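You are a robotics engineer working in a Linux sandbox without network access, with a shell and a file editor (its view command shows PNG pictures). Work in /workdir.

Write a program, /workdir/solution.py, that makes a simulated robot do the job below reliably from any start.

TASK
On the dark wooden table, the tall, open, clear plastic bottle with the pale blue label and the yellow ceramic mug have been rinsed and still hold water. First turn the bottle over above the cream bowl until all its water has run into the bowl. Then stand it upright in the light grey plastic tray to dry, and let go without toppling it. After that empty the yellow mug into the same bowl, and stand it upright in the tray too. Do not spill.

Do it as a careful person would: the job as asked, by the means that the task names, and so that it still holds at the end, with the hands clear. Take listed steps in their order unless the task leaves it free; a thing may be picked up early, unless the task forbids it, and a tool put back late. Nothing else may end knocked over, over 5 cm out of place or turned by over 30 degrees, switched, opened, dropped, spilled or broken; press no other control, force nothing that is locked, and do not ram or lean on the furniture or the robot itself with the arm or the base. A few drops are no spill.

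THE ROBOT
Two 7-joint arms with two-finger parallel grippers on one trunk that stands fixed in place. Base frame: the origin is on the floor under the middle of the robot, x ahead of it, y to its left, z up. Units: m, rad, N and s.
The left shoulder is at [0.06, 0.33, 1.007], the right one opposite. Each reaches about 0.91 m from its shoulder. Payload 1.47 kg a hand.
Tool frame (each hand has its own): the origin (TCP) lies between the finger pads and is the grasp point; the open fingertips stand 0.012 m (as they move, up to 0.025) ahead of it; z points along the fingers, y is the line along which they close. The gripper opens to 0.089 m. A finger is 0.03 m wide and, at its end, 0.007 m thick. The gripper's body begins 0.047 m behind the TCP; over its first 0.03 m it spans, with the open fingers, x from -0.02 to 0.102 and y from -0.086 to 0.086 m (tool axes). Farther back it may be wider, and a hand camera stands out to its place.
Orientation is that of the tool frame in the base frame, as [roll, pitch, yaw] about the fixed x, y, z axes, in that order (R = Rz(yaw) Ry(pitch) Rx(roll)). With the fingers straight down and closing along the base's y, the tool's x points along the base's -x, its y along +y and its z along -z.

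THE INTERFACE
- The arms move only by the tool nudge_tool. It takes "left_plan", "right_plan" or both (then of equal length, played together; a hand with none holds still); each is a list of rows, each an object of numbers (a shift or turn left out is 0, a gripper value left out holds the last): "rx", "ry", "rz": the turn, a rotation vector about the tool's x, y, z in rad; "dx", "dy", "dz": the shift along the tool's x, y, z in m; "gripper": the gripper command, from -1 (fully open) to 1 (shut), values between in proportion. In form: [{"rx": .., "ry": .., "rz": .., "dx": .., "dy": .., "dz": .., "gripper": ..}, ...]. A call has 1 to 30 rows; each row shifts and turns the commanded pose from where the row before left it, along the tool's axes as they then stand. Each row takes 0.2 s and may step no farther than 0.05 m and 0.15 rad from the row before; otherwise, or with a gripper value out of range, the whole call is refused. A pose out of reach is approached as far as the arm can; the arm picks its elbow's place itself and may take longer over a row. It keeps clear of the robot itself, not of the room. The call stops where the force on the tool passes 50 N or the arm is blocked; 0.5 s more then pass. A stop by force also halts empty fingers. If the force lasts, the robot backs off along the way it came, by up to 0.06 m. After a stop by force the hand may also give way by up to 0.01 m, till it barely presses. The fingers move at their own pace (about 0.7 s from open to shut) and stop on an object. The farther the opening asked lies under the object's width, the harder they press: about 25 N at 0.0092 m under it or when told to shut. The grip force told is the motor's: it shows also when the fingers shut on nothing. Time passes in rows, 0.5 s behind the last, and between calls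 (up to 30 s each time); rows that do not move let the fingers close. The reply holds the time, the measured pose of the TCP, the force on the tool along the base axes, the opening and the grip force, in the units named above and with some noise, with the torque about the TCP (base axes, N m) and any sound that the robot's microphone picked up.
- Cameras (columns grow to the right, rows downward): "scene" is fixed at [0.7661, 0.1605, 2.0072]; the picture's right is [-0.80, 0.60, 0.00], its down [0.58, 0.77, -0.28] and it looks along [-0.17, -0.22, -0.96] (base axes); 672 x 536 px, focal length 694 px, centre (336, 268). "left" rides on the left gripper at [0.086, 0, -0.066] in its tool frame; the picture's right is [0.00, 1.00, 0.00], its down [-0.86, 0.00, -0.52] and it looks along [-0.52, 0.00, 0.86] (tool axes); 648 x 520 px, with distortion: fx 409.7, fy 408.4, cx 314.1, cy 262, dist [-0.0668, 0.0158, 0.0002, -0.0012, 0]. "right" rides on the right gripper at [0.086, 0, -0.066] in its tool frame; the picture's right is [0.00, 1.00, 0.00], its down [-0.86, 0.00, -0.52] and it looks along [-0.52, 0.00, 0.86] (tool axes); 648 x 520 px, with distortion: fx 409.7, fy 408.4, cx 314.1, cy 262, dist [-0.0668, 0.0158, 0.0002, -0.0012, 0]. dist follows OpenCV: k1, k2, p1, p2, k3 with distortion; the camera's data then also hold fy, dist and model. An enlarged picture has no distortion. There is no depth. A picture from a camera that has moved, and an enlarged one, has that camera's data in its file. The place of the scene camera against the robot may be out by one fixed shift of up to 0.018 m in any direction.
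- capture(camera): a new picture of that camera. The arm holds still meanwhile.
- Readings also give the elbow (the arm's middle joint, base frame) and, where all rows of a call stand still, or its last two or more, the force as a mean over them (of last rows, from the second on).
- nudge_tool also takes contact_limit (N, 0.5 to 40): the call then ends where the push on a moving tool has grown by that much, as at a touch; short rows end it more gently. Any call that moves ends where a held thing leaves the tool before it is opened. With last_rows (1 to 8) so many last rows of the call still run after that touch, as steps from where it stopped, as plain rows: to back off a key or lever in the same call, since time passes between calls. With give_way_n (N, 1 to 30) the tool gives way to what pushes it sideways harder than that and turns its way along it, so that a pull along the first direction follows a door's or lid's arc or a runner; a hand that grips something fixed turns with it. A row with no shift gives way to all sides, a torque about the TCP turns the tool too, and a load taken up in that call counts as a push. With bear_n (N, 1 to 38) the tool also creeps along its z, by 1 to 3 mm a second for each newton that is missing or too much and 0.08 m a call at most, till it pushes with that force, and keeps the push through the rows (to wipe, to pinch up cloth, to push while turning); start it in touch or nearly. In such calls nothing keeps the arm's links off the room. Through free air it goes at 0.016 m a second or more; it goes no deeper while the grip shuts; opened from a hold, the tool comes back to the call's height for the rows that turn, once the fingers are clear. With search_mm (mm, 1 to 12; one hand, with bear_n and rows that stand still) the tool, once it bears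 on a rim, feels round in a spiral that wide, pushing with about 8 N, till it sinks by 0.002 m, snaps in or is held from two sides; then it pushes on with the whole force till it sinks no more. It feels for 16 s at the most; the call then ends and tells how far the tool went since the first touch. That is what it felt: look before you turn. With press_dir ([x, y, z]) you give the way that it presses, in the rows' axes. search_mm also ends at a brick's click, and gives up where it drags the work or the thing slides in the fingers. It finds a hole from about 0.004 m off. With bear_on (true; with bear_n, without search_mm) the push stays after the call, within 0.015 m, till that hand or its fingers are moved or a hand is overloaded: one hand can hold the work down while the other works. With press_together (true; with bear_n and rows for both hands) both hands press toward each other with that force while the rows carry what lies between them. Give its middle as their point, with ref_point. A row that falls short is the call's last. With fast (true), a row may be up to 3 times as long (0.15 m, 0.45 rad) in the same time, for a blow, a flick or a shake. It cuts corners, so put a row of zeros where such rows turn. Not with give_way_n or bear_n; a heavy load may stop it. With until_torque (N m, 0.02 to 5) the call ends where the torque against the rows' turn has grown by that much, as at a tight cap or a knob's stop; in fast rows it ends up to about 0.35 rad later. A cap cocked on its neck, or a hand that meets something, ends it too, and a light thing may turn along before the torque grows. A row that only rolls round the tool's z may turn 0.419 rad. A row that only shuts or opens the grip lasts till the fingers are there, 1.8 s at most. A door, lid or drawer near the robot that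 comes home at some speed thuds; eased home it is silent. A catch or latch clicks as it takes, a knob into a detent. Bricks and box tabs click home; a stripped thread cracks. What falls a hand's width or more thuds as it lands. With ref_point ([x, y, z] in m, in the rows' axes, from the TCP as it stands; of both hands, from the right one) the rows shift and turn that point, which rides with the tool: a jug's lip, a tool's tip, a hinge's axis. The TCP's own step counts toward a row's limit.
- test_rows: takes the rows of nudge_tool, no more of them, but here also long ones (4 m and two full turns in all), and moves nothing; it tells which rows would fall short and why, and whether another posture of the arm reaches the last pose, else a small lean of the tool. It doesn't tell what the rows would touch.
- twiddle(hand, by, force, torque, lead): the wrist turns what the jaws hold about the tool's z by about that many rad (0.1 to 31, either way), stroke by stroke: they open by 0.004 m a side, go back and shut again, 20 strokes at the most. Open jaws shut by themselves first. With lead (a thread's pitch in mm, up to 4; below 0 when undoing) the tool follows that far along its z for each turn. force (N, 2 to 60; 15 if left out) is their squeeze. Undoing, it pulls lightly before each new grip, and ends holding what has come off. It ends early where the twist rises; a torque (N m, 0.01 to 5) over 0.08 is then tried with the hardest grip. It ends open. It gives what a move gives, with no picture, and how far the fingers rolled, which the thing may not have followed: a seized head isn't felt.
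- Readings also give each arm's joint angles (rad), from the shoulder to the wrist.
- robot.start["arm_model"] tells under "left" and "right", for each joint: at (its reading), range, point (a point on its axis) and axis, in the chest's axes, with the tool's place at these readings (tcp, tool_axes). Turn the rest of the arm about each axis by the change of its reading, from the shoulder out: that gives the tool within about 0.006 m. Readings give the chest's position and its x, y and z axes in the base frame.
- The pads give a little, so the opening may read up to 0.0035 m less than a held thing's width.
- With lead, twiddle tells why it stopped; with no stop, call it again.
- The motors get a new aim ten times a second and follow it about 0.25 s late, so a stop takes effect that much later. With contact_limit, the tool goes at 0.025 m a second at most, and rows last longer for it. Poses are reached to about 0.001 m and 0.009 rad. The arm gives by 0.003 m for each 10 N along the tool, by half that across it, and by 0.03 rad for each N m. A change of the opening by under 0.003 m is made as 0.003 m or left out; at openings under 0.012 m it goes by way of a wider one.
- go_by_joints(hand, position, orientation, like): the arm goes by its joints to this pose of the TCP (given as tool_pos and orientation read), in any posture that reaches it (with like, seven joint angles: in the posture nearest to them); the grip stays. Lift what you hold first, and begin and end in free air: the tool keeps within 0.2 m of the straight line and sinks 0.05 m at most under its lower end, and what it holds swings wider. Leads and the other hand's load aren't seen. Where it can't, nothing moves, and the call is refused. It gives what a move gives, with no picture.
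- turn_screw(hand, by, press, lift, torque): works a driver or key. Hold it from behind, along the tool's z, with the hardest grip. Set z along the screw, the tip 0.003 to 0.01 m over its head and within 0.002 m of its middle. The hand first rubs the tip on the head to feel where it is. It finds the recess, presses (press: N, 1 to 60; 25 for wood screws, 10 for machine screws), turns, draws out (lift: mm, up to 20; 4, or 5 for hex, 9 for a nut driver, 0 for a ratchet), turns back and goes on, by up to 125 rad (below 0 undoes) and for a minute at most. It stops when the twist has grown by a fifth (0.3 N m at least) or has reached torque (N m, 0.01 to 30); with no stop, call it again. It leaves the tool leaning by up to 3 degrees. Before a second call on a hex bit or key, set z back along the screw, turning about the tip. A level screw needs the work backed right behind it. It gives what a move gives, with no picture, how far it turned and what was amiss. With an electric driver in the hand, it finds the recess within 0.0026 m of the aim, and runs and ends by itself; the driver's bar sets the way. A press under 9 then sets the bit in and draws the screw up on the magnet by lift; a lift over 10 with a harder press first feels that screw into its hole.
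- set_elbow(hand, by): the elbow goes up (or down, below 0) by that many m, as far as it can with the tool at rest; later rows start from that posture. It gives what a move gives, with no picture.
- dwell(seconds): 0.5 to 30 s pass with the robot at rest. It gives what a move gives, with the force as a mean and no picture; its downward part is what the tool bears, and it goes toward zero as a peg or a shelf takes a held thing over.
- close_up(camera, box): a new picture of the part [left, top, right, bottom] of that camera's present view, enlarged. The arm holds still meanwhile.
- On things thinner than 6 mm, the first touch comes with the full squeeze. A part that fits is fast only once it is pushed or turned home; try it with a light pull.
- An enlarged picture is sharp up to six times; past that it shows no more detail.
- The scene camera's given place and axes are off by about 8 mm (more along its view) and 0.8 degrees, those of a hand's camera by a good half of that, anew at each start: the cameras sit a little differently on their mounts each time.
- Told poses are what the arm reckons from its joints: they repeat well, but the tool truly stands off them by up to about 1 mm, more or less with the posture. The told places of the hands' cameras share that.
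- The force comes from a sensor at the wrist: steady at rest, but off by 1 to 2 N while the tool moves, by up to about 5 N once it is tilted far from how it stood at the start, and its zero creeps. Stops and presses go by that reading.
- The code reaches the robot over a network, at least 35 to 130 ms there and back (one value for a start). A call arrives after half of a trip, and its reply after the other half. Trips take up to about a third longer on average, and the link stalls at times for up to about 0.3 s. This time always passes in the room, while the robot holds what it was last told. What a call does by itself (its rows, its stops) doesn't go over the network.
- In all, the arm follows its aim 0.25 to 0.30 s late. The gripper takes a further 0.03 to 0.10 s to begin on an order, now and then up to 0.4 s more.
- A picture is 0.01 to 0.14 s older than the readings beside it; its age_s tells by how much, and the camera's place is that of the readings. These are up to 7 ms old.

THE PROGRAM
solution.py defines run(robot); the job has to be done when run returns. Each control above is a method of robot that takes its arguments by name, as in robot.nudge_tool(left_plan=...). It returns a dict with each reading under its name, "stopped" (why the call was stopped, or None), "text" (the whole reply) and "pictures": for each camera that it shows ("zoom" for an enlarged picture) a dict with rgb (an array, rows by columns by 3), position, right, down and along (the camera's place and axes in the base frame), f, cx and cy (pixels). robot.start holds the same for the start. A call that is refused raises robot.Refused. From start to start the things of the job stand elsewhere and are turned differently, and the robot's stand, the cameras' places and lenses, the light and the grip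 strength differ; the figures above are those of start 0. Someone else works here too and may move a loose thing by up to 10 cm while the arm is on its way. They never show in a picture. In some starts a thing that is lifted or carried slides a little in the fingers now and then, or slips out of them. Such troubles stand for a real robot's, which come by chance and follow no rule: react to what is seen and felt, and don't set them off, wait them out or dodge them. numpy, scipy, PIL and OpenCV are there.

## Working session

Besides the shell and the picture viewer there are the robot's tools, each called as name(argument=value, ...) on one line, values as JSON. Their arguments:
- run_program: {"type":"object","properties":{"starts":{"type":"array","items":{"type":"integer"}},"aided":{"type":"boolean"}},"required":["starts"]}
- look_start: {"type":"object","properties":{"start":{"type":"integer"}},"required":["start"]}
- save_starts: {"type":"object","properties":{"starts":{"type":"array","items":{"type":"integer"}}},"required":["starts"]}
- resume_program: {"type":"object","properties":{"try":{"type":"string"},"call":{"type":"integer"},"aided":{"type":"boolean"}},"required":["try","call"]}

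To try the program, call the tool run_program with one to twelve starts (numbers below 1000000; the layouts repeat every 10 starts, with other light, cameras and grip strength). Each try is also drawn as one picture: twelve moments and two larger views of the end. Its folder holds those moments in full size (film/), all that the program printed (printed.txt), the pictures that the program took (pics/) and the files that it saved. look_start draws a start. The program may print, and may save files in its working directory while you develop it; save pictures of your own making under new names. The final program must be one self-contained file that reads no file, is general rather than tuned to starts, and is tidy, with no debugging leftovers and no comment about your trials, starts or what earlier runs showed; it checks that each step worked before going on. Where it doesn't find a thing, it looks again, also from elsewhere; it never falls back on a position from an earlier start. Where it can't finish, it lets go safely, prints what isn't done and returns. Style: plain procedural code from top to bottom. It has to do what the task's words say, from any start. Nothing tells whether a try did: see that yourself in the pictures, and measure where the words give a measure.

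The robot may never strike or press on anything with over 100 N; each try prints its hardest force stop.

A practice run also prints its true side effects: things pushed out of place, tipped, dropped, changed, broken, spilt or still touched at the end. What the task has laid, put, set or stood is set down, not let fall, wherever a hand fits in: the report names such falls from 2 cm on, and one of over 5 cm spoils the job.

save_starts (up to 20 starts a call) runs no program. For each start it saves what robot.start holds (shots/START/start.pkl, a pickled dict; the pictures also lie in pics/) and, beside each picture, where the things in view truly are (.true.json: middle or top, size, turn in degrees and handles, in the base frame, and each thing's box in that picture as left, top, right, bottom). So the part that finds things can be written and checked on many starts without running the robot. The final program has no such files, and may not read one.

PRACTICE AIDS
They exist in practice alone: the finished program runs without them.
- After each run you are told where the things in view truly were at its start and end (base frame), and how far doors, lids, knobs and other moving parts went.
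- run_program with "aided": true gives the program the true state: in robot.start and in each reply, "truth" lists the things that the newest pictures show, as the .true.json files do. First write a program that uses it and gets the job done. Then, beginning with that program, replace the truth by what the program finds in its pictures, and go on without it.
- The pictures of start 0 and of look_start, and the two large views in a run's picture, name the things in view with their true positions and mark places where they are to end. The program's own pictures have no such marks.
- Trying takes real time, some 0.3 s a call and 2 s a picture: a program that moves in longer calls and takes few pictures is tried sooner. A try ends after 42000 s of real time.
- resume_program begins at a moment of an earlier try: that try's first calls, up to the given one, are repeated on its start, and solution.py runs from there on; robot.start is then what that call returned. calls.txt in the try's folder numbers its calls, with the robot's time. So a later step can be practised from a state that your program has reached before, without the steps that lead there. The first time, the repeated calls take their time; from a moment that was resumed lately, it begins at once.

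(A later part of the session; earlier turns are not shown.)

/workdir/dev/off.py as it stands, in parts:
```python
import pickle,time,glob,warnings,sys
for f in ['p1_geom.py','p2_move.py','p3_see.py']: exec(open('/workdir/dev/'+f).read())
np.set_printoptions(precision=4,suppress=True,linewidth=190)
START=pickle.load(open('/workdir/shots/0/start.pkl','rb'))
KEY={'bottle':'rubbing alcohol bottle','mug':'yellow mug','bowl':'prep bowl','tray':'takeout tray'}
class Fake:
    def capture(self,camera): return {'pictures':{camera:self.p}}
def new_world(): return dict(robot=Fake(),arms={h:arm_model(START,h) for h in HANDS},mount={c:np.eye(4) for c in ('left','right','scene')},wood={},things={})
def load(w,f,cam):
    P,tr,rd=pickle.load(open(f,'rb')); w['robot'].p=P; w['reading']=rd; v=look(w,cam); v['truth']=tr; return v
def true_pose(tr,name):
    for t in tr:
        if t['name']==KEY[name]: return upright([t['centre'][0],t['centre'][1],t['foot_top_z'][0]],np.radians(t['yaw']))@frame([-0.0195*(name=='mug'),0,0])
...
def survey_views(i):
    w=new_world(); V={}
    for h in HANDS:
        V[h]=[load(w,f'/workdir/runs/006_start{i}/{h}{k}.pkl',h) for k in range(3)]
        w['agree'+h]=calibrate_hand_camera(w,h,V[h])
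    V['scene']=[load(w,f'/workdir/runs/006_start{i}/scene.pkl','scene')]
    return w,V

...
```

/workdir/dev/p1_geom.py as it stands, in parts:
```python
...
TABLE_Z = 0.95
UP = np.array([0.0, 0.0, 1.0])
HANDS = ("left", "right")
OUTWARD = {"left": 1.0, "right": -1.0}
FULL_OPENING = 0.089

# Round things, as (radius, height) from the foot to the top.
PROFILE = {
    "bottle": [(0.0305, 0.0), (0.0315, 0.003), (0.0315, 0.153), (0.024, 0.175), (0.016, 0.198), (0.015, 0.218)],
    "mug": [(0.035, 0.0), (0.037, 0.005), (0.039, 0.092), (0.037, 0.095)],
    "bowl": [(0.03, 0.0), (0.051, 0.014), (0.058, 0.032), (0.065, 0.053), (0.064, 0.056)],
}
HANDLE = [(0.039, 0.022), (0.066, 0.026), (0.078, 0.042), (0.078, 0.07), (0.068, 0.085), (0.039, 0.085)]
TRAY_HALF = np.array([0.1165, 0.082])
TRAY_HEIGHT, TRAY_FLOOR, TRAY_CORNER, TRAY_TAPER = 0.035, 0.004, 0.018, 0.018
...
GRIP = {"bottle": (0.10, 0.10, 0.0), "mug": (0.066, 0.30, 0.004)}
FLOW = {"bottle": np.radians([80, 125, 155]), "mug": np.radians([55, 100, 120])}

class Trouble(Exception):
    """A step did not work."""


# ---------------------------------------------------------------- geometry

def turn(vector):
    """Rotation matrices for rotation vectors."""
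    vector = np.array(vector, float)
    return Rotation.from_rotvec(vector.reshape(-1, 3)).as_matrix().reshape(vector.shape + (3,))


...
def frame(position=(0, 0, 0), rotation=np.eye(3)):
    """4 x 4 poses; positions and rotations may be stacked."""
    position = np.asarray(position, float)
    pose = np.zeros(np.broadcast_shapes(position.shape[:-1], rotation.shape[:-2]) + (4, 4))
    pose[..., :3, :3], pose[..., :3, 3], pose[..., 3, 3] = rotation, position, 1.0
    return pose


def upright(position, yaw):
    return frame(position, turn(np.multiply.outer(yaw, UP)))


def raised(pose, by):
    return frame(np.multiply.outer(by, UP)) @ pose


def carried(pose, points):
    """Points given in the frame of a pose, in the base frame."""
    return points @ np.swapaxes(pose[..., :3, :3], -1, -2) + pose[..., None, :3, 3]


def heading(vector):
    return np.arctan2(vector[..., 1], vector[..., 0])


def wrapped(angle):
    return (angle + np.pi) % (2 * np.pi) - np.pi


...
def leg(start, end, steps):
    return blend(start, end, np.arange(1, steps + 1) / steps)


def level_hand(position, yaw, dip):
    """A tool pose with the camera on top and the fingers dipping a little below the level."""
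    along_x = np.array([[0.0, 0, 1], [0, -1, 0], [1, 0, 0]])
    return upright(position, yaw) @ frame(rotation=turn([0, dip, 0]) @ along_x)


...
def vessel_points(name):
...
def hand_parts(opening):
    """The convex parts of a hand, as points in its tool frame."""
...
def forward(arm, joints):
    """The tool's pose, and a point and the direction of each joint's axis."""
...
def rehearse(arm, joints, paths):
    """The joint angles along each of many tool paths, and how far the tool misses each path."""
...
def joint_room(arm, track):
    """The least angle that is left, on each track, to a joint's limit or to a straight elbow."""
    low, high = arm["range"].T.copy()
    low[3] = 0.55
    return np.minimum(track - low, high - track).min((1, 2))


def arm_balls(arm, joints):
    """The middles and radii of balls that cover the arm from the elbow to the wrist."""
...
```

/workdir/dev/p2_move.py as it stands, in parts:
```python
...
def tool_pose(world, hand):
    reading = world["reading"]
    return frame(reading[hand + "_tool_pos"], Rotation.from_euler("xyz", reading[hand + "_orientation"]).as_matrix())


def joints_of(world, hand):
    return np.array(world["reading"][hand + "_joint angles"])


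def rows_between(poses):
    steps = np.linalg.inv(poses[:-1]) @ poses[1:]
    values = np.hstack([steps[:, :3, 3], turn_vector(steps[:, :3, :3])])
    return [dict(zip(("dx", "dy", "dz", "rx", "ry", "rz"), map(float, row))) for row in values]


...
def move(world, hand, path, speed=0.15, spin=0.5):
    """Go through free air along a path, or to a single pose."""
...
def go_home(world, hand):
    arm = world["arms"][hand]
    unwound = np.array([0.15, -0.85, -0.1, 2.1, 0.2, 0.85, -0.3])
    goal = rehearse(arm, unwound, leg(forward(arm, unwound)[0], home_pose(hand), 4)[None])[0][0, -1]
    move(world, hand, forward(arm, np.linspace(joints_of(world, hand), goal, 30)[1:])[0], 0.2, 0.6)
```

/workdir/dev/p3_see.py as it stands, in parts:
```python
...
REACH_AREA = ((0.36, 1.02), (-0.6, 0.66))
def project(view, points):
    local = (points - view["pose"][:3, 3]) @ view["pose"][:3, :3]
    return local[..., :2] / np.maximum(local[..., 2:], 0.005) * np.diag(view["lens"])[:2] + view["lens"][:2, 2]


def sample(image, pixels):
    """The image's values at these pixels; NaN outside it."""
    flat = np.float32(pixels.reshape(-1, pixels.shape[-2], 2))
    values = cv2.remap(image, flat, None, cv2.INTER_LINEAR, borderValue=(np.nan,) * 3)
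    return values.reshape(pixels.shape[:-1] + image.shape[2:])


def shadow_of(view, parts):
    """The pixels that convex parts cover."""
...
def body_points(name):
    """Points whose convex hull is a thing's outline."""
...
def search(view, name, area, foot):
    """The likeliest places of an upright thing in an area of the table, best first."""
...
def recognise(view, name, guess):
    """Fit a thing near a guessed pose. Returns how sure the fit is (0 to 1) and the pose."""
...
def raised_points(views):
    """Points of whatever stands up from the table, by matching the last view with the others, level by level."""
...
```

View /workdir/view/s2.png

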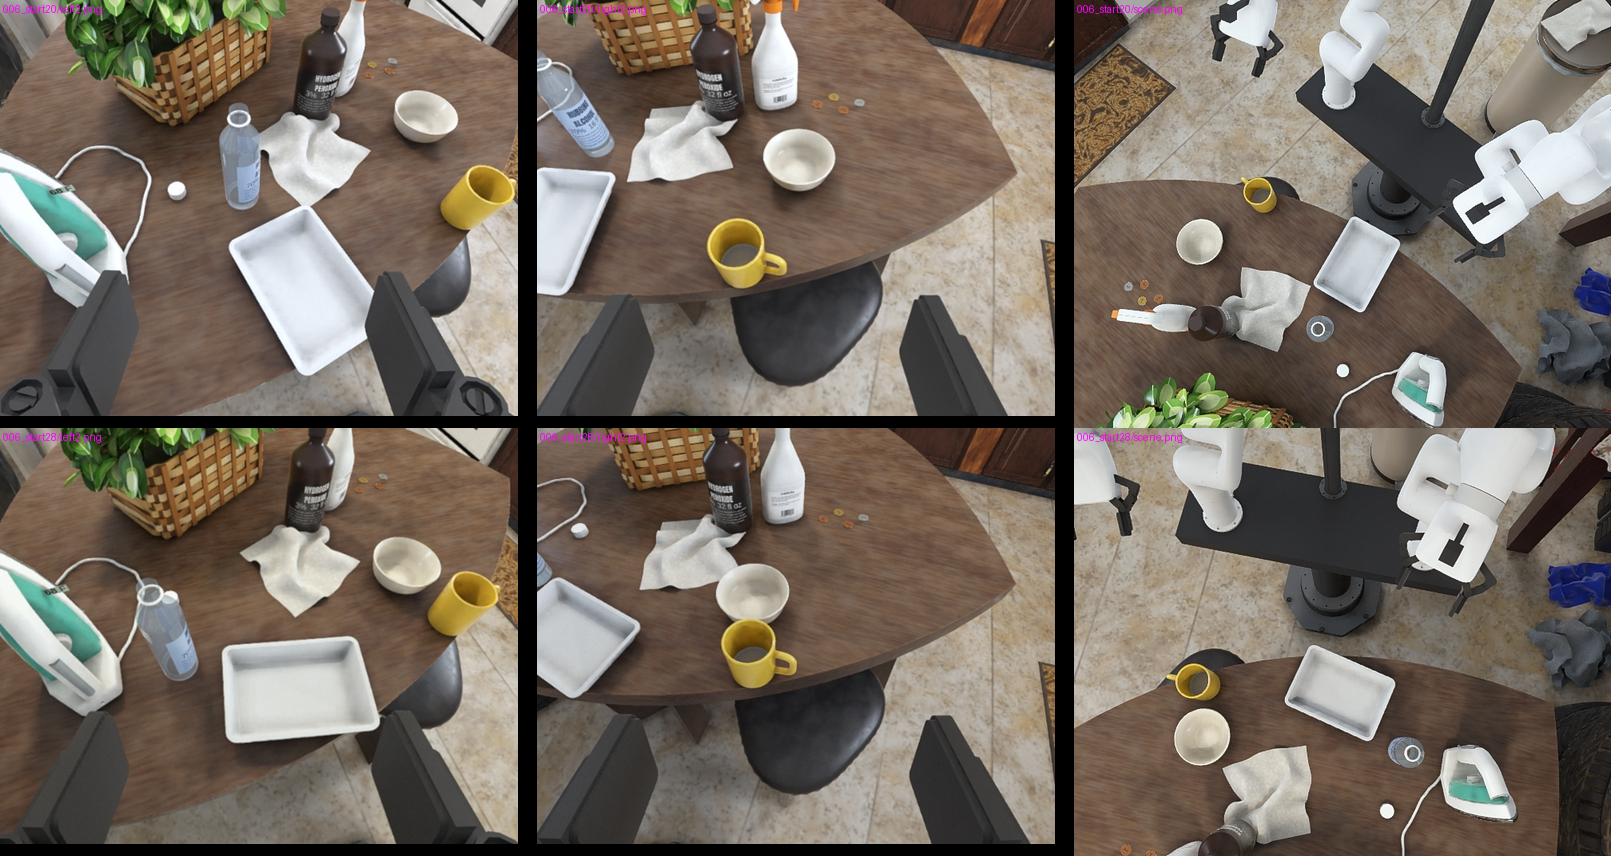

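```bash
cd /workdir/dev && cat e1.py lib.py | head -90; cat ../runs/002_start1/calls.txt | head -40; cat ../runs/002_start1/printed.txt | head -40
```

```text
def run(robot):
    s=robot.start; S['r']=s
    print(s['truth'])
    b=np.array(thing(s,'bottle')['centre']); w=np.array(thing(s,'bowl')['centre']); t=np.array(thing(s,'tray')['centre'])
    h='left'; A=arm_of(s,h)
    R=side(0.1,0.05); g=np.array([b[0],b[1],1.05]); pre=g-0.09*R[:,2]+[0,0,0.1]
    q,e=ik(A,[0.2,0.25,0.0,2.03,-2.4,0.8,2.5],pre,R); print(q,e)
    r=joints(robot,h,pre,R,q); print(r['text']); print(r.keys())
    # the right hand watches
    Rr=side(0.9,-0.15); 
    snap(robot,'right','a0');snap(robot,'left','a1');snap(robot,'scene','a2')
    goto(robot,h,g-0.09*R[:,2],R,'down'); snap(robot,'left','a3')
    goto(robot,h,g,R,'in'); snap(robot,'left','a4')
    log(robot.dwell(seconds=1),h,'dwell')
    grip(robot,h,1); snap(robot,'left','a5')
    r=goto(robot,h,g+[0,0,0.1],R,'up'); print(r['text']); log(robot.dwell(seconds=1),h,'dwell')
    H=1.168-1.05
    yaw=-0.15; R0=side(yaw,0.05); d=np.array([np.sin(yaw),-np.cos(yaw),0]); ax=np.cross([0,0,1],d)
    a_t=R.T@np.array([0,0,1.0])
    def at(th):
        Rt=rot(ax*th); a=Rt@[0,0,1]
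        z=np.interp(th,[0,np.radians(60),np.radians(85),np.radians(120),np.pi],[1.26,1.15,1.085,1.06,1.05])
        mouth=np.array([w[0],w[1],z])-0.01*d
        return mouth-H*a,Rt@R0
    goto(robot,h,*at(0),'carry'); log(robot.dwell(seconds=1),h,'dwell'); snap(robot,'scene','b0')
    th0=0
    for th in [30,60,70,80,85,90,95,100,110,120,135,150,165]:
        th=np.radians(th); n=int(np.ceil((th-th0)/0.04))
        follow(robot,h,[at(x) for x in np.linspace(th0,th,n+1)[1:]],'pour%d'%round(np.degrees(th))); th0=th
        r=log(robot.dwell(seconds=1),h,'   dwell')
        if th>1.3:
            snap(robot,'right','c%d'%round(np.degrees(th))); snap(robot,'scene','d%d'%round(np.degrees(th)))
    print(r['text'])
    follow(robot,h,[at(x) for x in np.linspace(th0,0,40)[1:]],'back'); log(robot.dwell(seconds=1),h,'dwell')
    R=side(0.0,0.05)
    goto(robot,h,[t[0],t[1]+0.045,1.12],R,'totray')
    r=goto(robot,h,[t[0],t[1]+0.045,1.045],R,'set',contact_limit=4); print(r['text'])
    grip(robot,h,-1)
    p,R=pose(S['r'],h); goto(robot,h,p-0.08*R[:,2],R,'out')
    r=snap(robot,'scene','z'); print(r['truth'])
from PIL import Image
np.set_printoptions(precision=3,suppress=True,linewidth=200)
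def pose(r,h): return np.array(r[h+'_tool_pos']),Rot.from_euler('xyz',r[h+'_orientation']).as_matrix()
def rows_through(p,R,poses,grip=None):
    rows=[]
    for p2,R2 in poses:
        d=R.T@(p2-p); w=logr(R.T@R2)
        row=dict(dx=d[0],dy=d[1],dz=d[2],rx=w[0],ry=w[1],rz=w[2])
        row={k:float(v) for k,v in row.items()}
        if grip is not None: row['gripper']=grip
        rows.append(row); p,R=p2,R2
    return rows
def line(p,R,p2,R2,step=0.03,turn=0.1):
    w=logr(R.T@R2); n=int(np.ceil(1.5*max(np.linalg.norm(p2-p)/step,np.linalg.norm(w)/turn)))+1
    s=np.arange(1,n+1)/n; s=s*s*(3-2*s)
    return [(p+k*(p2-p),R@rot(k*w)) for k in s]
S={}
def log(r,h,tag=''):
    S['r']=r
    print(tag,'t%.1f'%r['time'],r['stopped'],np.array(r[h+'_tool_pos']),'q',np.array(r[h+'_joint angles']),'F',r[h+'_ft_force'],'T',r[h+'_torque'],'op',r[h+'_opening'],r[h+'_gripper_force'])
    return r
def follow(robot,h,poses,tag='',**kw):
    for i in range(0,len(poses),30):
        p,R=pose(S['r'],h)
        r=log(robot.nudge_tool(**{h+'_plan':rows_through(p,R,poses[i:i+30])},**kw),h,tag)
    return r
def goto(robot,h,p2,R2,tag='',step=0.03,turn=0.1,**kw):
    p,R=pose(S['r'],h)
    return follow(robot,h,line(p,R,np.array(p2),R2,step,turn),tag,**kw)
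def joints(robot,h,p,R,like=None,tag='gbj'):
    kw={} if like is None else dict(like=[float(x) for x in like])
    return log(robot.go_by_joints(hand=h,position=[float(x) for x in p],orientation=[float(x) for x in Rot.from_matrix(R).as_euler('xyz')],**kw),h,tag)
def grip(robot,h,g): return log(robot.nudge_tool(**{h+'_plan':[dict(gripper=g)]}),h,'grip')
def thing(r,name):
    t=r['truth']
    if isinstance(t,dict): t=t.get('things',t)
    return [x for x in t if name in x['name']][0]
def snap(robot,cam,name,box=None):
    import pickle
    r=robot.capture(camera=cam) if box is None else robot.close_up(camera=cam,box=box)
    p=r['pictures'][cam if box is None else 'zoom']
    Image.fromarray(p['rgb']).save(name+'.png'); pickle.dump((p,{k:v for k,v in r.items() if k!='pictures'}),open(name+'.pkl','wb'))
    return r
1 6.3 s go_by_joints
2 6.4 s capture
3 6.6 s capture
4 6.9 s capture
5 8.9 s nudge_tool
6 8.9 s capture
7 10.9 s nudge_tool
8 11.0 s capture
9 12.8 s dwell
10 14.5 s nudge_tool
11 14.6 s capture
12 16.8 s nudge_tool
13 18.4 s dwell
14 23.0 s nudge_tool
15 24.6 s dwell
16 24.7 s capture
17 28.4 s nudge_tool
18 30.0 s dwell
19 33.4 s nudge_tool
20 35.0 s dwell
21 36.6 s nudge_tool
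22 38.2 s dwell
23 39.8 s nudge_tool
24 41.3 s dwell
25 41.4 s capture
26 41.7 s capture
27 43.0 s nudge_tool
28 44.6 s dwell
29 44.7 s capture
30 45.1 s capture
31 46.5 s nudge_tool
32 48.1 s dwell
33 48.2 s capture
34 48.4 s capture
35 49.8 s nudge_tool
36 51.4 s dwell
37 51.5 s capture
38 51.7 s capture
39 53.1 s nudge_tool
40 54.7 s dwell
[{'name': 'rubbing alcohol bottle', 'centre': [0.715, 0.22, 1.059], 'size': [0.062, 0.062, 0.218], 'yaw': 161.0, 'tilt': 0, 'foot_top_z': [0.95, 1.168]}, {'name': 'prep bowl', 'centre': [0.719, -0.155, 0.978], 'size': [0.13, 0.127, 0.056], 'yaw': 46.0, 'tilt': 0, 'foot_top_z': [0.95, 1.006]}, {'name': 'takeout tray', 'centre': [0.524, 0.172, 0.967], 'size': [0.22, 0.15, 0.035], 'yaw': -91.0, 'tilt': 0, 'foot_top_z': [0.95, 0.985]}, {'name': 'yellow mug', 'centre': [0.57, -0.189, 0.998], 'size': [0.117, 0.078, 0.095], 'yaw': -90.0, 'tilt': 0, 'foot_top_z': [0.95, 1.045], 'handles': [[0.57, -0.24, 1.004]]}]
[ 0.235 -0.211  0.048  2.233 -2.333  0.541  2.441] 3.725339538322764e-05
gbj t6.3 None [0.626 0.21  1.154] q [ 0.258 -0.209  0.03   2.236 -2.334  0.55   2.44 ] F [0.0, 0.1, 0.3] T [0.02, 0.0, 0.0] op 0.0888 0.1
time: 6.3
left_tool_pos: [0.6256, 0.2104, 1.1541]
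left_orientation: [3.123, -1.524, 0.12]
left_ft_force: [0.0, 0.1, 0.3]
left_torque: [0.02, 0.0, 0.0]
left_opening: 0.0888
left_gripper_force: 0.1
left_joint angles: [0.258, -0.209, 0.03, 2.236, -2.334, 0.55, 2.44]
left_elbow: [0.0499, 0.3311, 1.3052]
right_tool_pos: [0.3579, -0.1581, 1.2561]
right_orientation: [-3.142, 0.002, 3.142]
right_ft_force: [0.0, -0.1, 0.0]
right_torque: [0.03, 0.01, 0.0]
right_opening: 0.0888
right_gripper_force: 0.1
right_joint angles: [1.241, -0.302, -0.51, 1.436, -0.159, 1.965, -2.452]
right_elbow: [0.0701, -0.3789, 1.2999]
chest position: [-0.0, 0.0001, 1.0071]
chest axes: [[1.0, 0.0, 0.0], [0.0, 1.0, 0.0], [0.0, 0.0, 1.0]]
dict_keys(['stopped', 'text', 'time', 'left_tool_pos', 'left_orientation', 'left_ft_force', 'left_torque', 'left_opening', 'left_gripper_force', 'left_joint angles', 'left_elbow', 'right_tool_pos', 'right_orientation', 'right_ft_force', 'right_torque', 'right_opening', 'right_gripper_force', 'right_joint angles', 'right_elbow', 'chest position', 'chest axes', 'truth', 'pictures'])
down t8.9 None [0.625 0.211 1.055] q [ 0.288 -0.079  0.04   2.368 -2.499  0.766  2.674] F [-0.2, 0.1, 0.3] T [0.02, -0.01, -0.01] op 0.0888 0.0
in t10.9 None [0.716 0.221 1.05 ] q [ 0.237  0.192  0.007  2.054 -2.602  0.7    2.728] F [-0.3, 0.0, 0.4] T [0.02, 0.01, 0.0] op 0.0888 0.0
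dwell t12.8 None [0.715 0.221 1.05 ] q [ 0.237  0.19   0.007  2.056 -2.602  0.7    2.728] F [-0.2, 0.0, 0.3] T [0.02, 0.0, 0.0] op 0.0888 0.1
grip t14.5 None [0.715 0.221 1.05 ] q [ 0.237  0.19   0.007  2.056 -2.601  0.7    2.728] F [-0.4, -0.1, 0.4] T [0.03, 0.01, 0.01] op 0.0592 26.9
up t16.8 None [0.715 0.22  1.15 ] q [ 0.222  0.075 -0.005  1.925 -2.41   0.489  2.489] F [-0.2, 0.1, -1.0] T [0.03, -0.04, 0.0] op 0.0592 27.1
time: 16.8
left_tool_pos: [0.7151, 0.2201, 1.1504]
left_orientation: [3.131, -1.522, 0.115]
left_ft_force: [-0.2, 0.1, -1.0]
left_torque: [0.03, -0.04, 0.0]
left_opening: 0.0592
left_gripper_force: 27.1
left_joint angles: [0.222, 0.075, -0.005, 1.925, -2.41, 0.489, 2.489]
left_elbow: [0.1319, 0.3139, 1.295]
right_tool_pos: [0.3579, -0.1581, 1.2561]
right_orientation: [-3.142, 0.0, 3.142]
right_ft_force: [-0.1, 0.2, 0.1]
```

```bash
cd /workdir/dev && cat > p4_plan.py <<'EOF'
# ---------------------------------------------------------------- planning

MAP_CORNER, MAP_CELL, MAP_SHAPE = np.array([-0.15, -0.9]), 0.003, (480, 600)
MAP_SPOTS = np.dstack([np.dstack(np.indices(MAP_SHAPE)) * MAP_CELL + MAP_CORNER, np.full(MAP_SHAPE, TABLE_Z)])
MARGINS = (0.006, 0.012, 0.018, 0.03)
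YAWS = np.radians(np.arange(-120, 121, 7.5))
STAND_OFF = 0.10


def cells(points):
    index = np.clip(np.int32((points[..., :2] - MAP_CORNER) / MAP_CELL + 0.5), 0, np.array(MAP_SHAPE) - 1)
    return index[..., 0], index[..., 1]


def disc(radius):
    return cv2.getStructuringElement(cv2.MORPH_ELLIPSE, (2 * round(radius / MAP_CELL) + 1,) * 2)


def bare_wood(view):
    tint = cv2.GaussianBlur(view["tint"], (0, 0), 1.5)
    light = tint.mean(2)
    return (np.abs(tint - light[..., None]).max(2) < 0.11) & (np.abs(light) < 0.45)


def map_clutter(world, series, views):
    """The heights of the other things on the table, from series of neighbouring views and from single views."""
    known = [carried(pose, body_points(name) if name == "tray" else vessel_points(name))
             for name, pose in world["things"].items()]
    points = np.vstack([raised_points(neighbours) for neighbours in series])
    for view in views:
        empty = np.uint8(bare_wood(view)) | shadow_of(view, known)
        empty = cv2.erode(cv2.dilate(empty, np.ones((5, 5))), np.ones((11, 11)), borderValue=0)
        points = points[~(sample(np.float32(empty), project(view, points[:, None]))[:, 0] > 0.5)]
    heights = np.zeros(MAP_SHAPE, np.float32)
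    np.maximum.at(heights, cells(points), points[:, 2] - TABLE_Z)
    world["clutter"] = cv2.dilate(cv2.morphologyEx(heights, cv2.MORPH_CLOSE, disc(0.03)), disc(0.006))


def height_map(world, without=()):
    """How high things stand over each cell of the table."""
    heights = world["clutter"]
    for name in set(world["things"]) - set(without):
        pose = world["things"][name]
        x, y = np.moveaxis((MAP_SPOTS - pose[:3, 3]) @ pose[:3, :2], 2, 0)
        if name == "tray":
            inset = np.minimum(TRAY_HALF[0] - np.abs(x), TRAY_HALF[1] - np.abs(y))
            own = np.interp(inset, [0.0, 0.01, 0.02], [TRAY_HEIGHT, TRAY_HEIGHT, TRAY_FLOOR], left=0.0)
        else:
            radius, height = np.max(PROFILE[name], 0)
            handle = (name == "mug") & (np.abs(y) < 0.008) & (x > 0) & (x < np.max(HANDLE, 0)[0])
            own = (height + pose[2, 3] - TABLE_Z) * ((np.hypot(x, y) < radius) | handle)
        heights = np.maximum(heights, np.float32(own))
    return heights


def headroom(heights, points, sideways):
    """The least height of each set of points over all that lies within some distance to their side."""
    return (points[..., 2] - TABLE_Z - cv2.dilate(heights, disc(sideways))[cells(points)]).min(-1)


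def clearance(heights, routes, body):
    """The widest margin that a body keeps from everything along each route."""
    points, room = carried(np.float32(routes), np.float32(body)), np.zeros(len(routes))
    for margin in MARGINS:
        room[headroom(heights, points, margin).min(1) > margin] = margin
    return room


def hand_points(opening):
    return np.vstack(hand_parts(opening))


def through(start, *stops):
    """Routes from a pose through stops, each given with its number of steps."""
    poses = np.broadcast_arrays(start, *[pose for pose, _ in stops])
    return np.concatenate([leg(a, b, steps) for a, b, (_, steps) in zip(poses, poses[1:], stops)], -3)


def at_height(pose, z):
    return raised(pose, z - pose[..., 2, 3])


def backed(pose, by):
    return pose @ frame([0, 0, -by])


def best_route(world, hand, routes, room, costs):
    """The index of the route that is cheapest, roomy and well within the arm's reach."""
    arm, heights = world["arms"][hand], height_map(world, world["held"].values())
    usable = np.flatnonzero((room > 0) & np.isfinite(costs))
    if len(usable):
        tracks, miss = rehearse(arm, joints_of(world, hand), routes[usable])
        middles, radii = arm_balls(arm, tracks)
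        arm_room = np.min([headroom(heights, middles[:, :, i], radius + 0.01) - radius
                           for i, radius in enumerate(radii)], 0)
        spare, steps = joint_room(arm, tracks), np.abs(np.diff(tracks, axis=1)).max(2)
        total = (costs[usable] + 0.01 / room[usable] + 0.1 / np.maximum(spare, 0.01)
                 + 0.3 * (steps ** 2).sum(1) + 30 * np.maximum(0.02 - arm_room, 0))
        total[(miss > 0.002) | (spare < 0.05) | (arm_room < 0) | (steps.max(1) > 1.0)] = np.inf
        world["debug"] = dict(usable=usable, total=total, tracks=tracks, miss=miss, spare=spare, arm_room=arm_room, steps=steps, room=room, costs=costs)
        for index in usable[np.argsort(total)[:min(8, np.isfinite(total).sum())]]:
            rows = rows_between(np.concatenate([tool_pose(world, hand)[None], routes[index]]))
            if "short" not in world["robot"].test_rows(**{hand + "_plan": rows})["text"]:
                world["debug"]["best"] = int(np.flatnonzero(usable == index)[0])
                return index
    raise OutOfReach(f"the {hand} arm has no clear way")


def grip_pose(name, pose, yaw):
    height, dip, short = GRIP[name]
    return backed(level_hand(pose[:3, 3] + height * UP, yaw, dip), short)


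def plan_grasp(world, hand, name):
    """The way to a spot in front of a vessel, and the heading from which to take it."""
    pose, body = world["things"][name], hand_points(FULL_OPENING)
    grips = grip_pose(name, pose, YAWS)
    near = backed(grips, STAND_OFF)
    routes = through(tool_pose(world, hand), (at_height(near, TRAVEL_Z), 9), (near, 9), (grips, 4), (raised(grips, 0.12), 3))
    room = np.minimum(clearance(height_map(world), routes[:, :18], body),
                      clearance(height_map(world, [name]), routes[:, 18:], body))
    handle_aside = np.abs(wrapped(heading(pose[:3, 0]) - YAWS)) > np.radians(47)
    best = best_route(world, hand, routes, room, np.where(handle_aside & (name == "mug"), np.inf, 0.0))
    return routes[best, :18], YAWS[best]


def plan_pour(world, hand, name, hold):
    """The way to the bowl, and the poses that tip the vessel over its lip, as low as all things allow."""
    yaw, side = (grid.ravel() for grid in np.meshgrid(YAWS, np.radians([-105, -90, -75, -60, -45, 45, 60, 75, 90, 105])))
    tilts = np.linspace(0, FLOW[name][2], 18)
    way = upright([0, 0, 0], yaw + side)[:, None, :3, :3]
    spout = side - heading((level_hand([0, 0, 0], 0.0, GRIP[name][1]) @ hold)[:3, 0])
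    radius, height = PROFILE[name][-1]
    lip = upright([0, 0, 0], spout) @ frame([radius, 0, height])
    aim = world["things"]["bowl"][:3, 3] + (PROFILE["bowl"][-1][1] + 0.015) * UP - 0.022 * way[..., 0]
    tools = frame(aim, way @ turn(np.outer(tilts, [0, 1, 0]))) @ np.linalg.inv(hold @ lip)[:, None]

    heights = height_map(world, [name])
    body = np.vstack([hand_points(world["reading"][hand + "_opening"]), carried(hold, vessel_points(name))])
    lift = np.maximum(0.01 - headroom(heights, carried(np.float32(tools), np.float32(body)), 0.012), 0)
    lift += np.interp(tilts, [0, FLOW[name][0]], [0.05, 0])
    lift = np.maximum(lift, cv2.blur(cv2.dilate(lift, np.ones((1, 3))), (3, 1)))
    tools = raised(tools, lift)

    ways = through(tool_pose(world, hand), (tools[:, 0], 12))
    flowing = (tilts > FLOW[name][0]) & (tilts < FLOW[name][1])
    costs = 50 * lift[:, flowing].mean(1) + 5 * lift[:, -1]
    costs[(lift[:, flowing].mean(1) > 0.07) | ((name == "mug") & (np.abs(wrapped(spout)) < 1.2))] = np.inf
    best = best_route(world, hand, np.concatenate([ways, tools], 1), clearance(heights, ways, body), costs)
    world["debug"].update(yaw=yaw[best], side=side[best], lift=lift[best])
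    return ways[best], tools[best], tilts


def plan_set_down(world, hand, name, hold, spots, spot_costs):
    """The way to a pose over one of the spots, from which the vessel can be lowered and left; and where it will stand."""
    spot, yaw = (grid.ravel() for grid in np.meshgrid(np.arange(len(spots)), YAWS))
    stands = upright(spots[spot], yaw + heading((level_hand([0, 0, 0], 0.0, GRIP[name][1]) @ hold)[:3, 0]))
    heights, shape = height_map(world, [name]), carried(stands, vessel_points(name))
    elbow_room = np.zeros(len(stands))
    for margin in MARGINS:
        elbow_room[headroom(heights, shape, margin) > -0.002] = margin
    keep = np.flatnonzero(elbow_room > 0)

    start, tools = tool_pose(world, hand), stands[keep] @ np.linalg.inv(hold)
    away = backed(tools, STAND_OFF)
    routes = through(start, (raised(tools, 0.12), 14), (tools, 4), (away, 4), (at_height(away, TRAVEL_Z), 6))
    room = np.min([elbow_room[keep], clearance(heights, routes, hand_points(FULL_OPENING)),
                   clearance(heights, routes[:, :14], carried(hold, vessel_points(name)))], 0)
    best = best_route(world, hand, routes, room, spot_costs[spot[keep]] + 0.01 / elbow_room[keep])
    world["debug"].update(yaw=yaw[keep][best], spot=spot[keep][best])
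    return routes[best, :14], stands[keep[best]]


def tray_spots(world, name):
    """Spots on the tray's floor, and their costs: the first vessel leaves the end nearest to the second free."""
    tray = world["things"]["tray"]
    reach = TRAY_HALF - 0.035 - PROFILE[name][1][0]
    spots = carried(tray, np.array([[x * reach[0], y * reach[1], TRAY_FLOOR] for x in (-1, 1) for y in (-1, 0, 1)]))
    if name == "mug":
        return spots, np.zeros(len(spots))
    shoulder = world["arms"]["left" if world["things"]["mug"][1, 3] > 0 else "right"]["point"][1]
    return spots, -30 * np.linalg.norm(spots - shoulder, axis=1)
EOF
python - <<'EOF'
import re
s=open('/workdir/dev/p1_geom.py').read()
s=s.replace('''class Trouble(Exception):
    """A step did not work."""
''','''class Trouble(Exception):
    """A step did not work."""


class OutOfReach(Trouble):
    """An arm has no clear way to do a step."""
''').replace('FULL_OPENING = 0.089\n','FULL_OPENING = 0.089\nTRAVEL_Z = TABLE_Z + 0.36\n')
open('/workdir/dev/p1_geom.py','w').write(s)
s=open('/workdir/dev/off.py').read()
s=s.replace("'p3_see.py']","'p3_see.py','p4_plan.py']").replace("things={})","things={},held={})").replace("class Fake:\n","class Fake:\n    def test_rows(self,**k): return {'text':'every row is in reach'}\n")
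open('/workdir/dev/off.py','w').write(s)
EOF
cat > t9.py <<'EOF'
exec(open('off.py').read())
ims=[]
def mapim(H,w):
    im=cv2.applyColorMap(np.clip(np.sqrt(H/0.35)*255,0,255).astype('u1'),cv2.COLORMAP_JET); im[H==0]=255
    for n,T in w['things'].items():
        b=np.column_stack(cells(carried(T,body_points(n))))[:,::-1].astype('i4')
        cv2.polylines(im,[cv2.convexHull(b.copy())],True,(0,0,0))
    return im[150:,100:560][::-1,::-1]
for i in range(20,30):
    w,V=survey_views(i); t0=time.time()
    tr=V['scene'][0]['truth']; w['things']={n:true_pose(tr,n) for n in KEY}
    v=V['scene'][0]; sh=np.mean([recognise(v,n,search(v,n,REACH_AREA,TABLE_Z)[0])[1][:3,3]-w['things'][n][:3,3] for n in ('bowl','bottle')],0)
    v['pose']=frame(-sh)@v['pose']
    map_clutter(w,[V['left'],V['right']],[V[c][-1] for c in V])
    print(time.time()-t0)
    pickle.dump((w['clutter'],w['things'],w['reading']),open(f'/workdir/view/map{i%10}.pkl','wb'))
    ims.append(mapim(w['clutter'],w))
ims+=[ims[0]*0]*2
cv2.imwrite('../view/s1.png',np.vstack([np.hstack(ims[k:k+4]) for k in (0,4,8)]))
EOF
time python t9.py
```

```text
Traceback (most recent call last):
  File "/workdir/dev/t9.py", line 14, in <module>
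    map_clutter(w,[V['left'],V['right']],[V[c][-1] for c in V])
    ~~~~~~~~~~~^^^^^^^^^^^^^^^^^^^^^^^^^^^^^^^^^^^^^^^^^^^^^^^^
  File "<string>", line 33, in map_clutter
  File "<string>", line 16, in sample
cv2.error: OpenCV(4.12.0) /io/opencv/modules/imgproc/src/imgwarp.cpp:1713: error: (-215:Assertion failed) dst.cols < SHRT_MAX && dst.rows < SHRT_MAX && src.cols < SHRT_MAX && src.rows < SHRT_MAX in function 'remap'


real	0m10.169s
user	0m8.113s
sys	0m1.643s
```

```bash
cd /workdir/dev && python - <<'EOF'
s=open('p4_plan.py').read()
s=s.replace('''        points = points[~(sample(np.float32(empty), project(view, points[:, None]))[:, 0] > 0.5)]
''','''        columns, rows = np.int32(np.clip(project(view, points), 0, np.array(empty.shape[::-1]) - 1)).T
        points = points[empty[rows, columns] == 0]
''')
open('p4_plan.py','w').write(s)
EOF
time python t9.py
```

```text
8.522772073745728
8.512464046478271
8.43515133857727
8.574660301208496
8.797784805297852
9.017427682876587
8.302302598953247
8.612975120544434
8.819296836853027
8.226986169815063
real	1m31.146s
user	1m17.618s
sys	0m13.681s
```

View /workdir/view/s1.png

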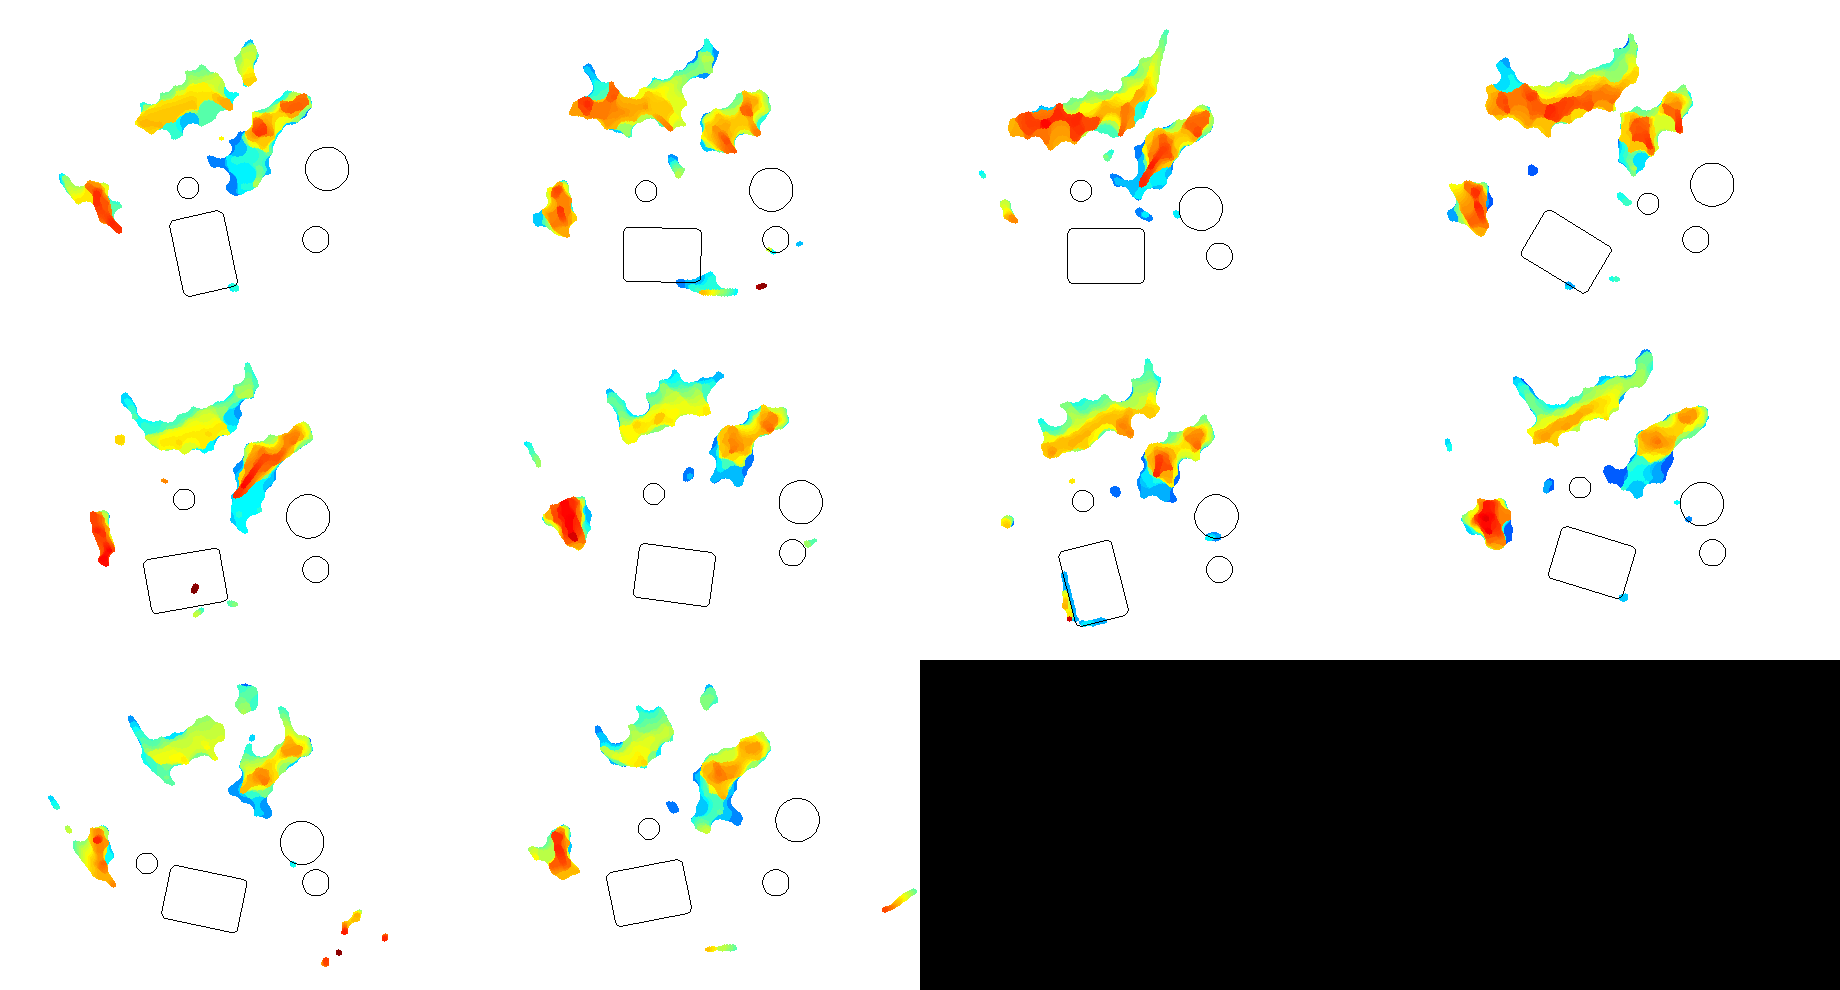

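```bash
cd /workdir/dev && cat > sim.py <<'EOF'
exec(open('/workdir/dev/off.py').read())
class Kin(Fake):
    def __init__(s,w): s.w=w; s.q={h:np.array(START[h+'_joint angles']) for h in HANDS}; s.op={h:0.0888 for h in HANDS}; s.low=9; s.maxv=0
    def reading(s):
        r={'stopped':None}
        for h in HANDS:
            T=forward(s.w['arms'][h],s.q[h])[0]; r[h+'_tool_pos']=T[:3,3]; r[h+'_orientation']=Rotation.from_matrix(T[:3,:3]).as_euler('xyz'); r[h+'_joint angles']=s.q[h]; r[h+'_opening']=s.op[h]
        return r
    def nudge_tool(s,**k):
        for h in HANDS:
            if h+'_plan' in k:
                T=forward(s.w['arms'][h],s.q[h])[0]; P=[]
                for r in k[h+'_plan']:
                    T=T@frame([r.get(x,0) for x in('dx','dy','dz')],turn([r.get(x,0) for x in('rx','ry','rz')])); P.append(T); s.low=min(s.low,T[2,3])
                tr=rehearse(s.w['arms'][h],s.q[h],np.array(P)[None])[0][0]; s.maxv=max(s.maxv,np.abs(np.diff(np.vstack([s.q[h],tr]),axis=0)).max()*5); s.q[h]=tr[-1]
        return s.reading()
def layout(i):
    tr=__import__('json').load(open(glob.glob(f'/workdir/shots/{i}/pics/*scene.true.json')[0])) if 0 else None
    _,things,_=pickle.load(open(f'/workdir/view/map{i}.pkl','rb'))
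    sh=things['mug'][:3,3]-[0.57,-0.1695,0.95]; X,Y=MAP_SPOTS[...,0]-sh[0],MAP_SPOTS[...,1]-sh[1]; H=np.zeros(MAP_SHAPE,np.float32)
    rag=np.column_stack(cells(np.array([(.66,.117),(.757,-.077),(.927,-.002),(.857,.164)])+sh[:2]))[:,::-1].astype('i4'); cv2.fillConvexPoly(H,rag.copy(),0.04)
    for (x,y,r,h) in [(.647,.494,.072,.29),(.901,0,.05,.23),(.97,-.11,.05,.26),(1.12,.22,.17,.3)]: H[np.hypot(X-x,Y-y)<r]=h
    w=new_world(); w['things']=things; w['clutter']=H; w['robot']=Kin(w); w['reading']=w['robot'].reading()
    return w
EOF
cat > t10.py <<'EOF'
exec(open('sim.py').read())
def info(w):
    d=w['debug']; b=d['best']; i=d['usable'][b]
    return f"n{np.isfinite(d['total']).sum()} tot {d['total'][b]:.1f} room {d['room'][i]:.3f} arm {d['arm_room'][b]:.3f} spare {d['spare'][b]:.2f} step {d['steps'][b].max():.2f} q {d['tracks'][b,-1].round(1)}"
def do(w,hand,name):
    t0=time.time()
    way,yaw=plan_grasp(w,hand,name); print(f'  {name} {hand} grasp yaw {np.degrees(yaw):.0f}',info(w))
    move(w,hand,way); g=grip_pose(name,w['things'][name],yaw); move(w,hand,g); hold=np.linalg.inv(g)@w['things'][name]; w['held'][hand]=name
    w['robot'].op[hand]=0.06 if name=='bottle' else 0.075; move(w,hand,raised(g,0.12))
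    way,tools,tilts=plan_pour(w,hand,name,hold); d=w['debug']; print(f"     pour yaw {np.degrees(d['yaw']):.0f} side {np.degrees(d['side']):.0f} lift {(d['lift'][7:]*1000).astype(int)}",info(w))
    move(w,hand,way); move(w,hand,tools); move(w,hand,tools[::-1])
    way,st=plan_set_down(w,hand,name,hold,*tray_spots(w,name)); d=w['debug']; print(f"     set yaw {np.degrees(d['yaw']):.0f} spot {st[:2,3].round(3)}",info(w))
    move(w,hand,way); T=st@np.linalg.inv(hold); move(w,hand,T); w['things'][name]=st; del w['held'][hand]; move(w,hand,backed(T,0.1)); move(w,hand,at_height(backed(T,0.1),TRAVEL_Z))
    w['robot'].low=9; go_home(w,hand); print('     home low %.3f'%w['robot'].low,joints_of(w,hand).round(1),'maxv %.1f'%w['robot'].maxv,'t %.0f'%(time.time()-t0))
for i in map(int,sys.argv[1:]):
    print(i); w=layout(i)
    for h in HANDS: go_home(w,h)
    for name,hand in (('bottle','left' if w['things']['bottle'][1,3]>0.05 else 'right'),('mug','right')):
        try: do(w,hand,name)
        except Trouble as e: print('  FAIL',e); w['held']={}; go_home(w,hand)
EOF
(python t10.py 0 1 2 3 4 > /tmp/a.txt 2>&1 & python t10.py 5 6 7 8 9 > /tmp/b.txt 2>&1; wait); cat /tmp/a.txt /tmp/b.txt
```

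```text
0
  FAIL the left arm has no clear way
  mug right grasp yaw -45 n3 tot 0.5 room 0.030 arm 0.052 spare 0.87 step 0.18 q [-1.1 -1.   1.3  2.1 -0.2  0.7  1.3]
     pour yaw 0 side 60 lift [64 47 33 25 19 15 11  8  6  3  2] n22 tot 1.8 room 0.030 arm 0.116 spare 0.55 step 0.22 q [-2.3 -0.9  2.5  1.1 -0.9  1.2 -0.5]
     set yaw 15 spot [0.484 0.159] n43 tot 1.3 room 0.018 arm 0.051 spare 0.80 step 0.17 q [-0.3 -0.6  1.1  1.8 -0.4  0.6  1. ]
     home low 1.314 [ 0.4 -0.9 -0.2  2.1 -0.1  0.8 -0.1] maxv 1.0 t 3
1
  FAIL the left arm has no clear way
  mug right grasp yaw -45 n3 tot 0.5 room 0.030 arm 0.052 spare 0.87 step 0.18 q [-1.1 -1.   1.3  2.1 -0.2  0.7  1.3]
     pour yaw 0 side 60 lift [64 47 33 25 19 15 11  8  6  3  2] n35 tot 1.7 room 0.030 arm 0.081 spare 0.77 step 0.14 q [-2.  -0.9  2.1  1.3 -0.7  1.2 -0.5]
     set yaw 0 spot [0.523 0.128] n45 tot 1.8 room 0.012 arm 0.057 spare 0.95 step 0.13 q [-0.6 -0.7  1.3  1.6 -0.4  0.8  1.1]
     home low 1.316 [ 0.4 -0.9 -0.2  2.1 -0.1  0.8 -0.1] maxv 0.8 t 3
2
  FAIL the left arm has no clear way
  mug right grasp yaw -45 n3 tot 0.6 room 0.030 arm 0.048 spare 0.77 step 0.20 q [-1.  -1.1  1.3  2.  -0.1  0.9  1.3]
     pour yaw 38 side 45 lift [64 45 30 21 14  9  6  4  2  0  0] n37 tot 1.6 room 0.030 arm 0.121 spare 0.76 step 0.29 q [ 0.1  0.7  0.9  1.4 -1.6  1.8 -0.5]
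     set yaw 75 spot [0.52  0.176] n30 tot 2.0 room 0.012 arm 0.016 spare 0.90 step 0.16 q [-0.7  1.1  2.   1.8 -0.9  0.6 -0. ]
     home low 1.014 [-1.7  1.2  2.8  2.  -1.1  1.3  0.6] maxv 1.0 t 3
3
  bottle right grasp yaw -15 n7 tot 0.6 room 0.030 arm 0.032 spare 0.71 step 0.20 q [-1.4 -1.1  1.5  1.8 -0.2  0.2  1.3]
     pour yaw 22 side 60 lift [92 59 32 14  6  1  0  0  0  0  0] n22 tot 1.2 room 0.030 arm 0.026 spare 0.53 step 0.15 q [-2.1 -1.5  1.   1.2 -2.1 -0.8  0.9]
     set yaw 15 spot [0.572 0.255] n63 tot -21.5 room 0.012 arm 0.022 spare 0.69 step 0.16 q [-1.  -0.9  1.5  1.5 -0.1  0.3  0.9]
     home low 1.319 [ 0.3 -0.9 -0.1  2.1  0.   0.8 -0.2] maxv 1.1 t 3
  mug right grasp yaw -45 n3 tot 0.5 room 0.030 arm 0.054 spare 0.90 step 0.18 q [-1.1 -1.   1.3  2.1 -0.2  0.7  1.4]
     pour yaw 0 side 60 lift [64 47 33 25 19 15 11  8  6  3  2] n36 tot 1.7 room 0.030 arm 0.118 spare 0.89 step 0.16 q [-2.  -0.8  2.1  1.4 -0.7  1.1 -0.5]
     set yaw -7 spot [0.502 0.187] n18 tot 1.9 room 0.012 arm 0.058 spare 0.56 step 0.18 q [-1.1 -0.8  1.6  1.1 -0.3  1.2  1.1]
     home low 1.319 [ 0.5 -0.9 -0.2  2.1 -0.2  0.8 -0. ] maxv 1.1 t 2
4
  FAIL the left arm has no clear way
  mug right grasp yaw -45 n3 tot 0.5 room 0.030 arm 0.052 spare 0.87 step 0.18 q [-1.1 -1.   1.3  2.1 -0.2  0.7  1.3]
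     pour yaw 0 side 60 lift [64 47 33 25 19 15 11  8  6  3  2] n33 tot 1.7 room 0.030 arm 0.114 spare 0.68 step 0.14 q [-2.  -0.9  2.2  1.2 -0.6  1.2 -0.5]
     set yaw 15 spot [0.544 0.178] n35 tot 1.8 room 0.012 arm 0.050 spare 0.95 step 0.13 q [-0.6 -0.5  1.3  1.7 -0.4  0.5  1. ]
     home low 1.314 [ 0.4 -0.9 -0.2  2.1 -0.   0.8 -0.1] maxv 0.8 t 3
5
  FAIL the left arm has no clear way
  mug right grasp yaw -45 n4 tot 0.5 room 0.030 arm 0.056 spare 0.95 step 0.19 q [-1.3 -0.9  1.4  2.  -0.3  0.6  1.4]
     pour yaw -7 side 60 lift [66 48 34 25 19 15 11  8  6  3  2] n28 tot 1.8 room 0.030 arm 0.113 spare 0.54 step 0.16 q [-2.3 -0.9  2.3  1.1 -0.7  1.3 -0.5]
     set yaw 7 spot [0.549 0.18 ] n40 tot 1.8 room 0.012 arm 0.060 spare 0.99 step 0.13 q [-0.8 -0.5  1.5  1.5 -0.5  0.7  1.1]
     home low 1.314 [ 0.4 -0.9 -0.2  2.1 -0.1  0.8 -0.1] maxv 0.8 t 3
6
  FAIL the left arm has no clear way
  mug right grasp yaw -45 n2 tot 0.6 room 0.030 arm 0.052 spare 0.82 step 0.23 q [-1.1 -1.   1.4  1.9 -0.2  0.9  1.3]
     pour yaw 7 side 60 lift [64 47 33 25 19 15 11  8  6  3  2] n32 tot 1.7 room 0.030 arm 0.116 spare 0.74 step 0.17 q [-2.  -0.8  2.2  1.3 -0.7  1.1 -0.5]
     set yaw 22 spot [0.486 0.247] n31 tot 1.3 room 0.018 arm 0.046 spare 1.00 step 0.13 q [-0.6 -0.5  1.4  1.7 -0.4  0.5  0.9]
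     home low 1.313 [ 0.4 -0.9 -0.2  2.1 -0.   0.8 -0.1] maxv 0.9 t 3
7
  FAIL the left arm has no clear way
  mug right grasp yaw -45 n4 tot 0.5 room 0.030 arm 0.056 spare 0.95 step 0.19 q [-1.3 -0.9  1.4  2.  -0.3  0.6  1.4]
     pour yaw 0 side 60 lift [66 48 34 25 19 15 11  8  6  3  2] n27 tot 1.8 room 0.030 arm 0.116 spare 0.60 step 0.16 q [-2.2 -0.9  2.4  1.2 -0.8  1.2 -0.5]
     set yaw 0 spot [0.567 0.103] n36 tot 1.8 room 0.012 arm 0.063 spare 0.99 step 0.13 q [-0.7 -0.6  1.3  1.7 -0.5  0.7  1.1]
     home low 1.315 [ 0.4 -0.9 -0.2  2.1 -0.1  0.8 -0.1] maxv 0.8 t 3
8
  FAIL the left arm has no clear way
  mug right grasp yaw -45 n2 tot 1.9 room 0.006 arm 0.056 spare 0.89 step 0.22 q [-1.3 -0.9  1.4  1.9 -0.3  0.7  1.4]
     pour yaw 7 side 60 lift [66 48 34 25 19 15 11  8  6  3  2] n30 tot 1.8 room 0.030 arm 0.119 spare 0.69 step 0.17 q [-2.1 -0.8  2.4  1.3 -0.9  1.2 -0.5]
     set yaw 0 spot [0.562 0.122] n42 tot 1.8 room 0.012 arm 0.062 spare 1.02 step 0.13 q [-0.7 -0.6  1.4  1.6 -0.5  0.8  1.1]
     home low 1.315 [ 0.4 -0.9 -0.2  2.1 -0.1  0.8 -0.1] maxv 0.9 t 3
9
  FAIL the left arm has no clear way
  mug right grasp yaw -45 n3 tot 0.5 room 0.030 arm 0.056 spare 0.89 step 0.22 q [-1.3 -0.9  1.4  1.9 -0.3  0.7  1.4]
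     pour yaw -15 side 75 lift [64 47 35 31 30 28 26 25 24 22 22] n17 tot 2.2 room 0.030 arm 0.094 spare 0.77 step 0.12 q [-2.2 -0.9  2.1  1.3 -0.9  0.9 -0.3]
     set yaw 15 spot [0.588 0.166] n27 tot 1.8 room 0.012 arm 0.048 spare 1.00 step 0.12 q [-0.7 -0.4  1.4  1.7 -0.5  0.5  1. ]
     home low 1.312 [ 0.3 -0.9 -0.2  2.1 -0.   0.8 -0.1] maxv 0.9 t 3
```

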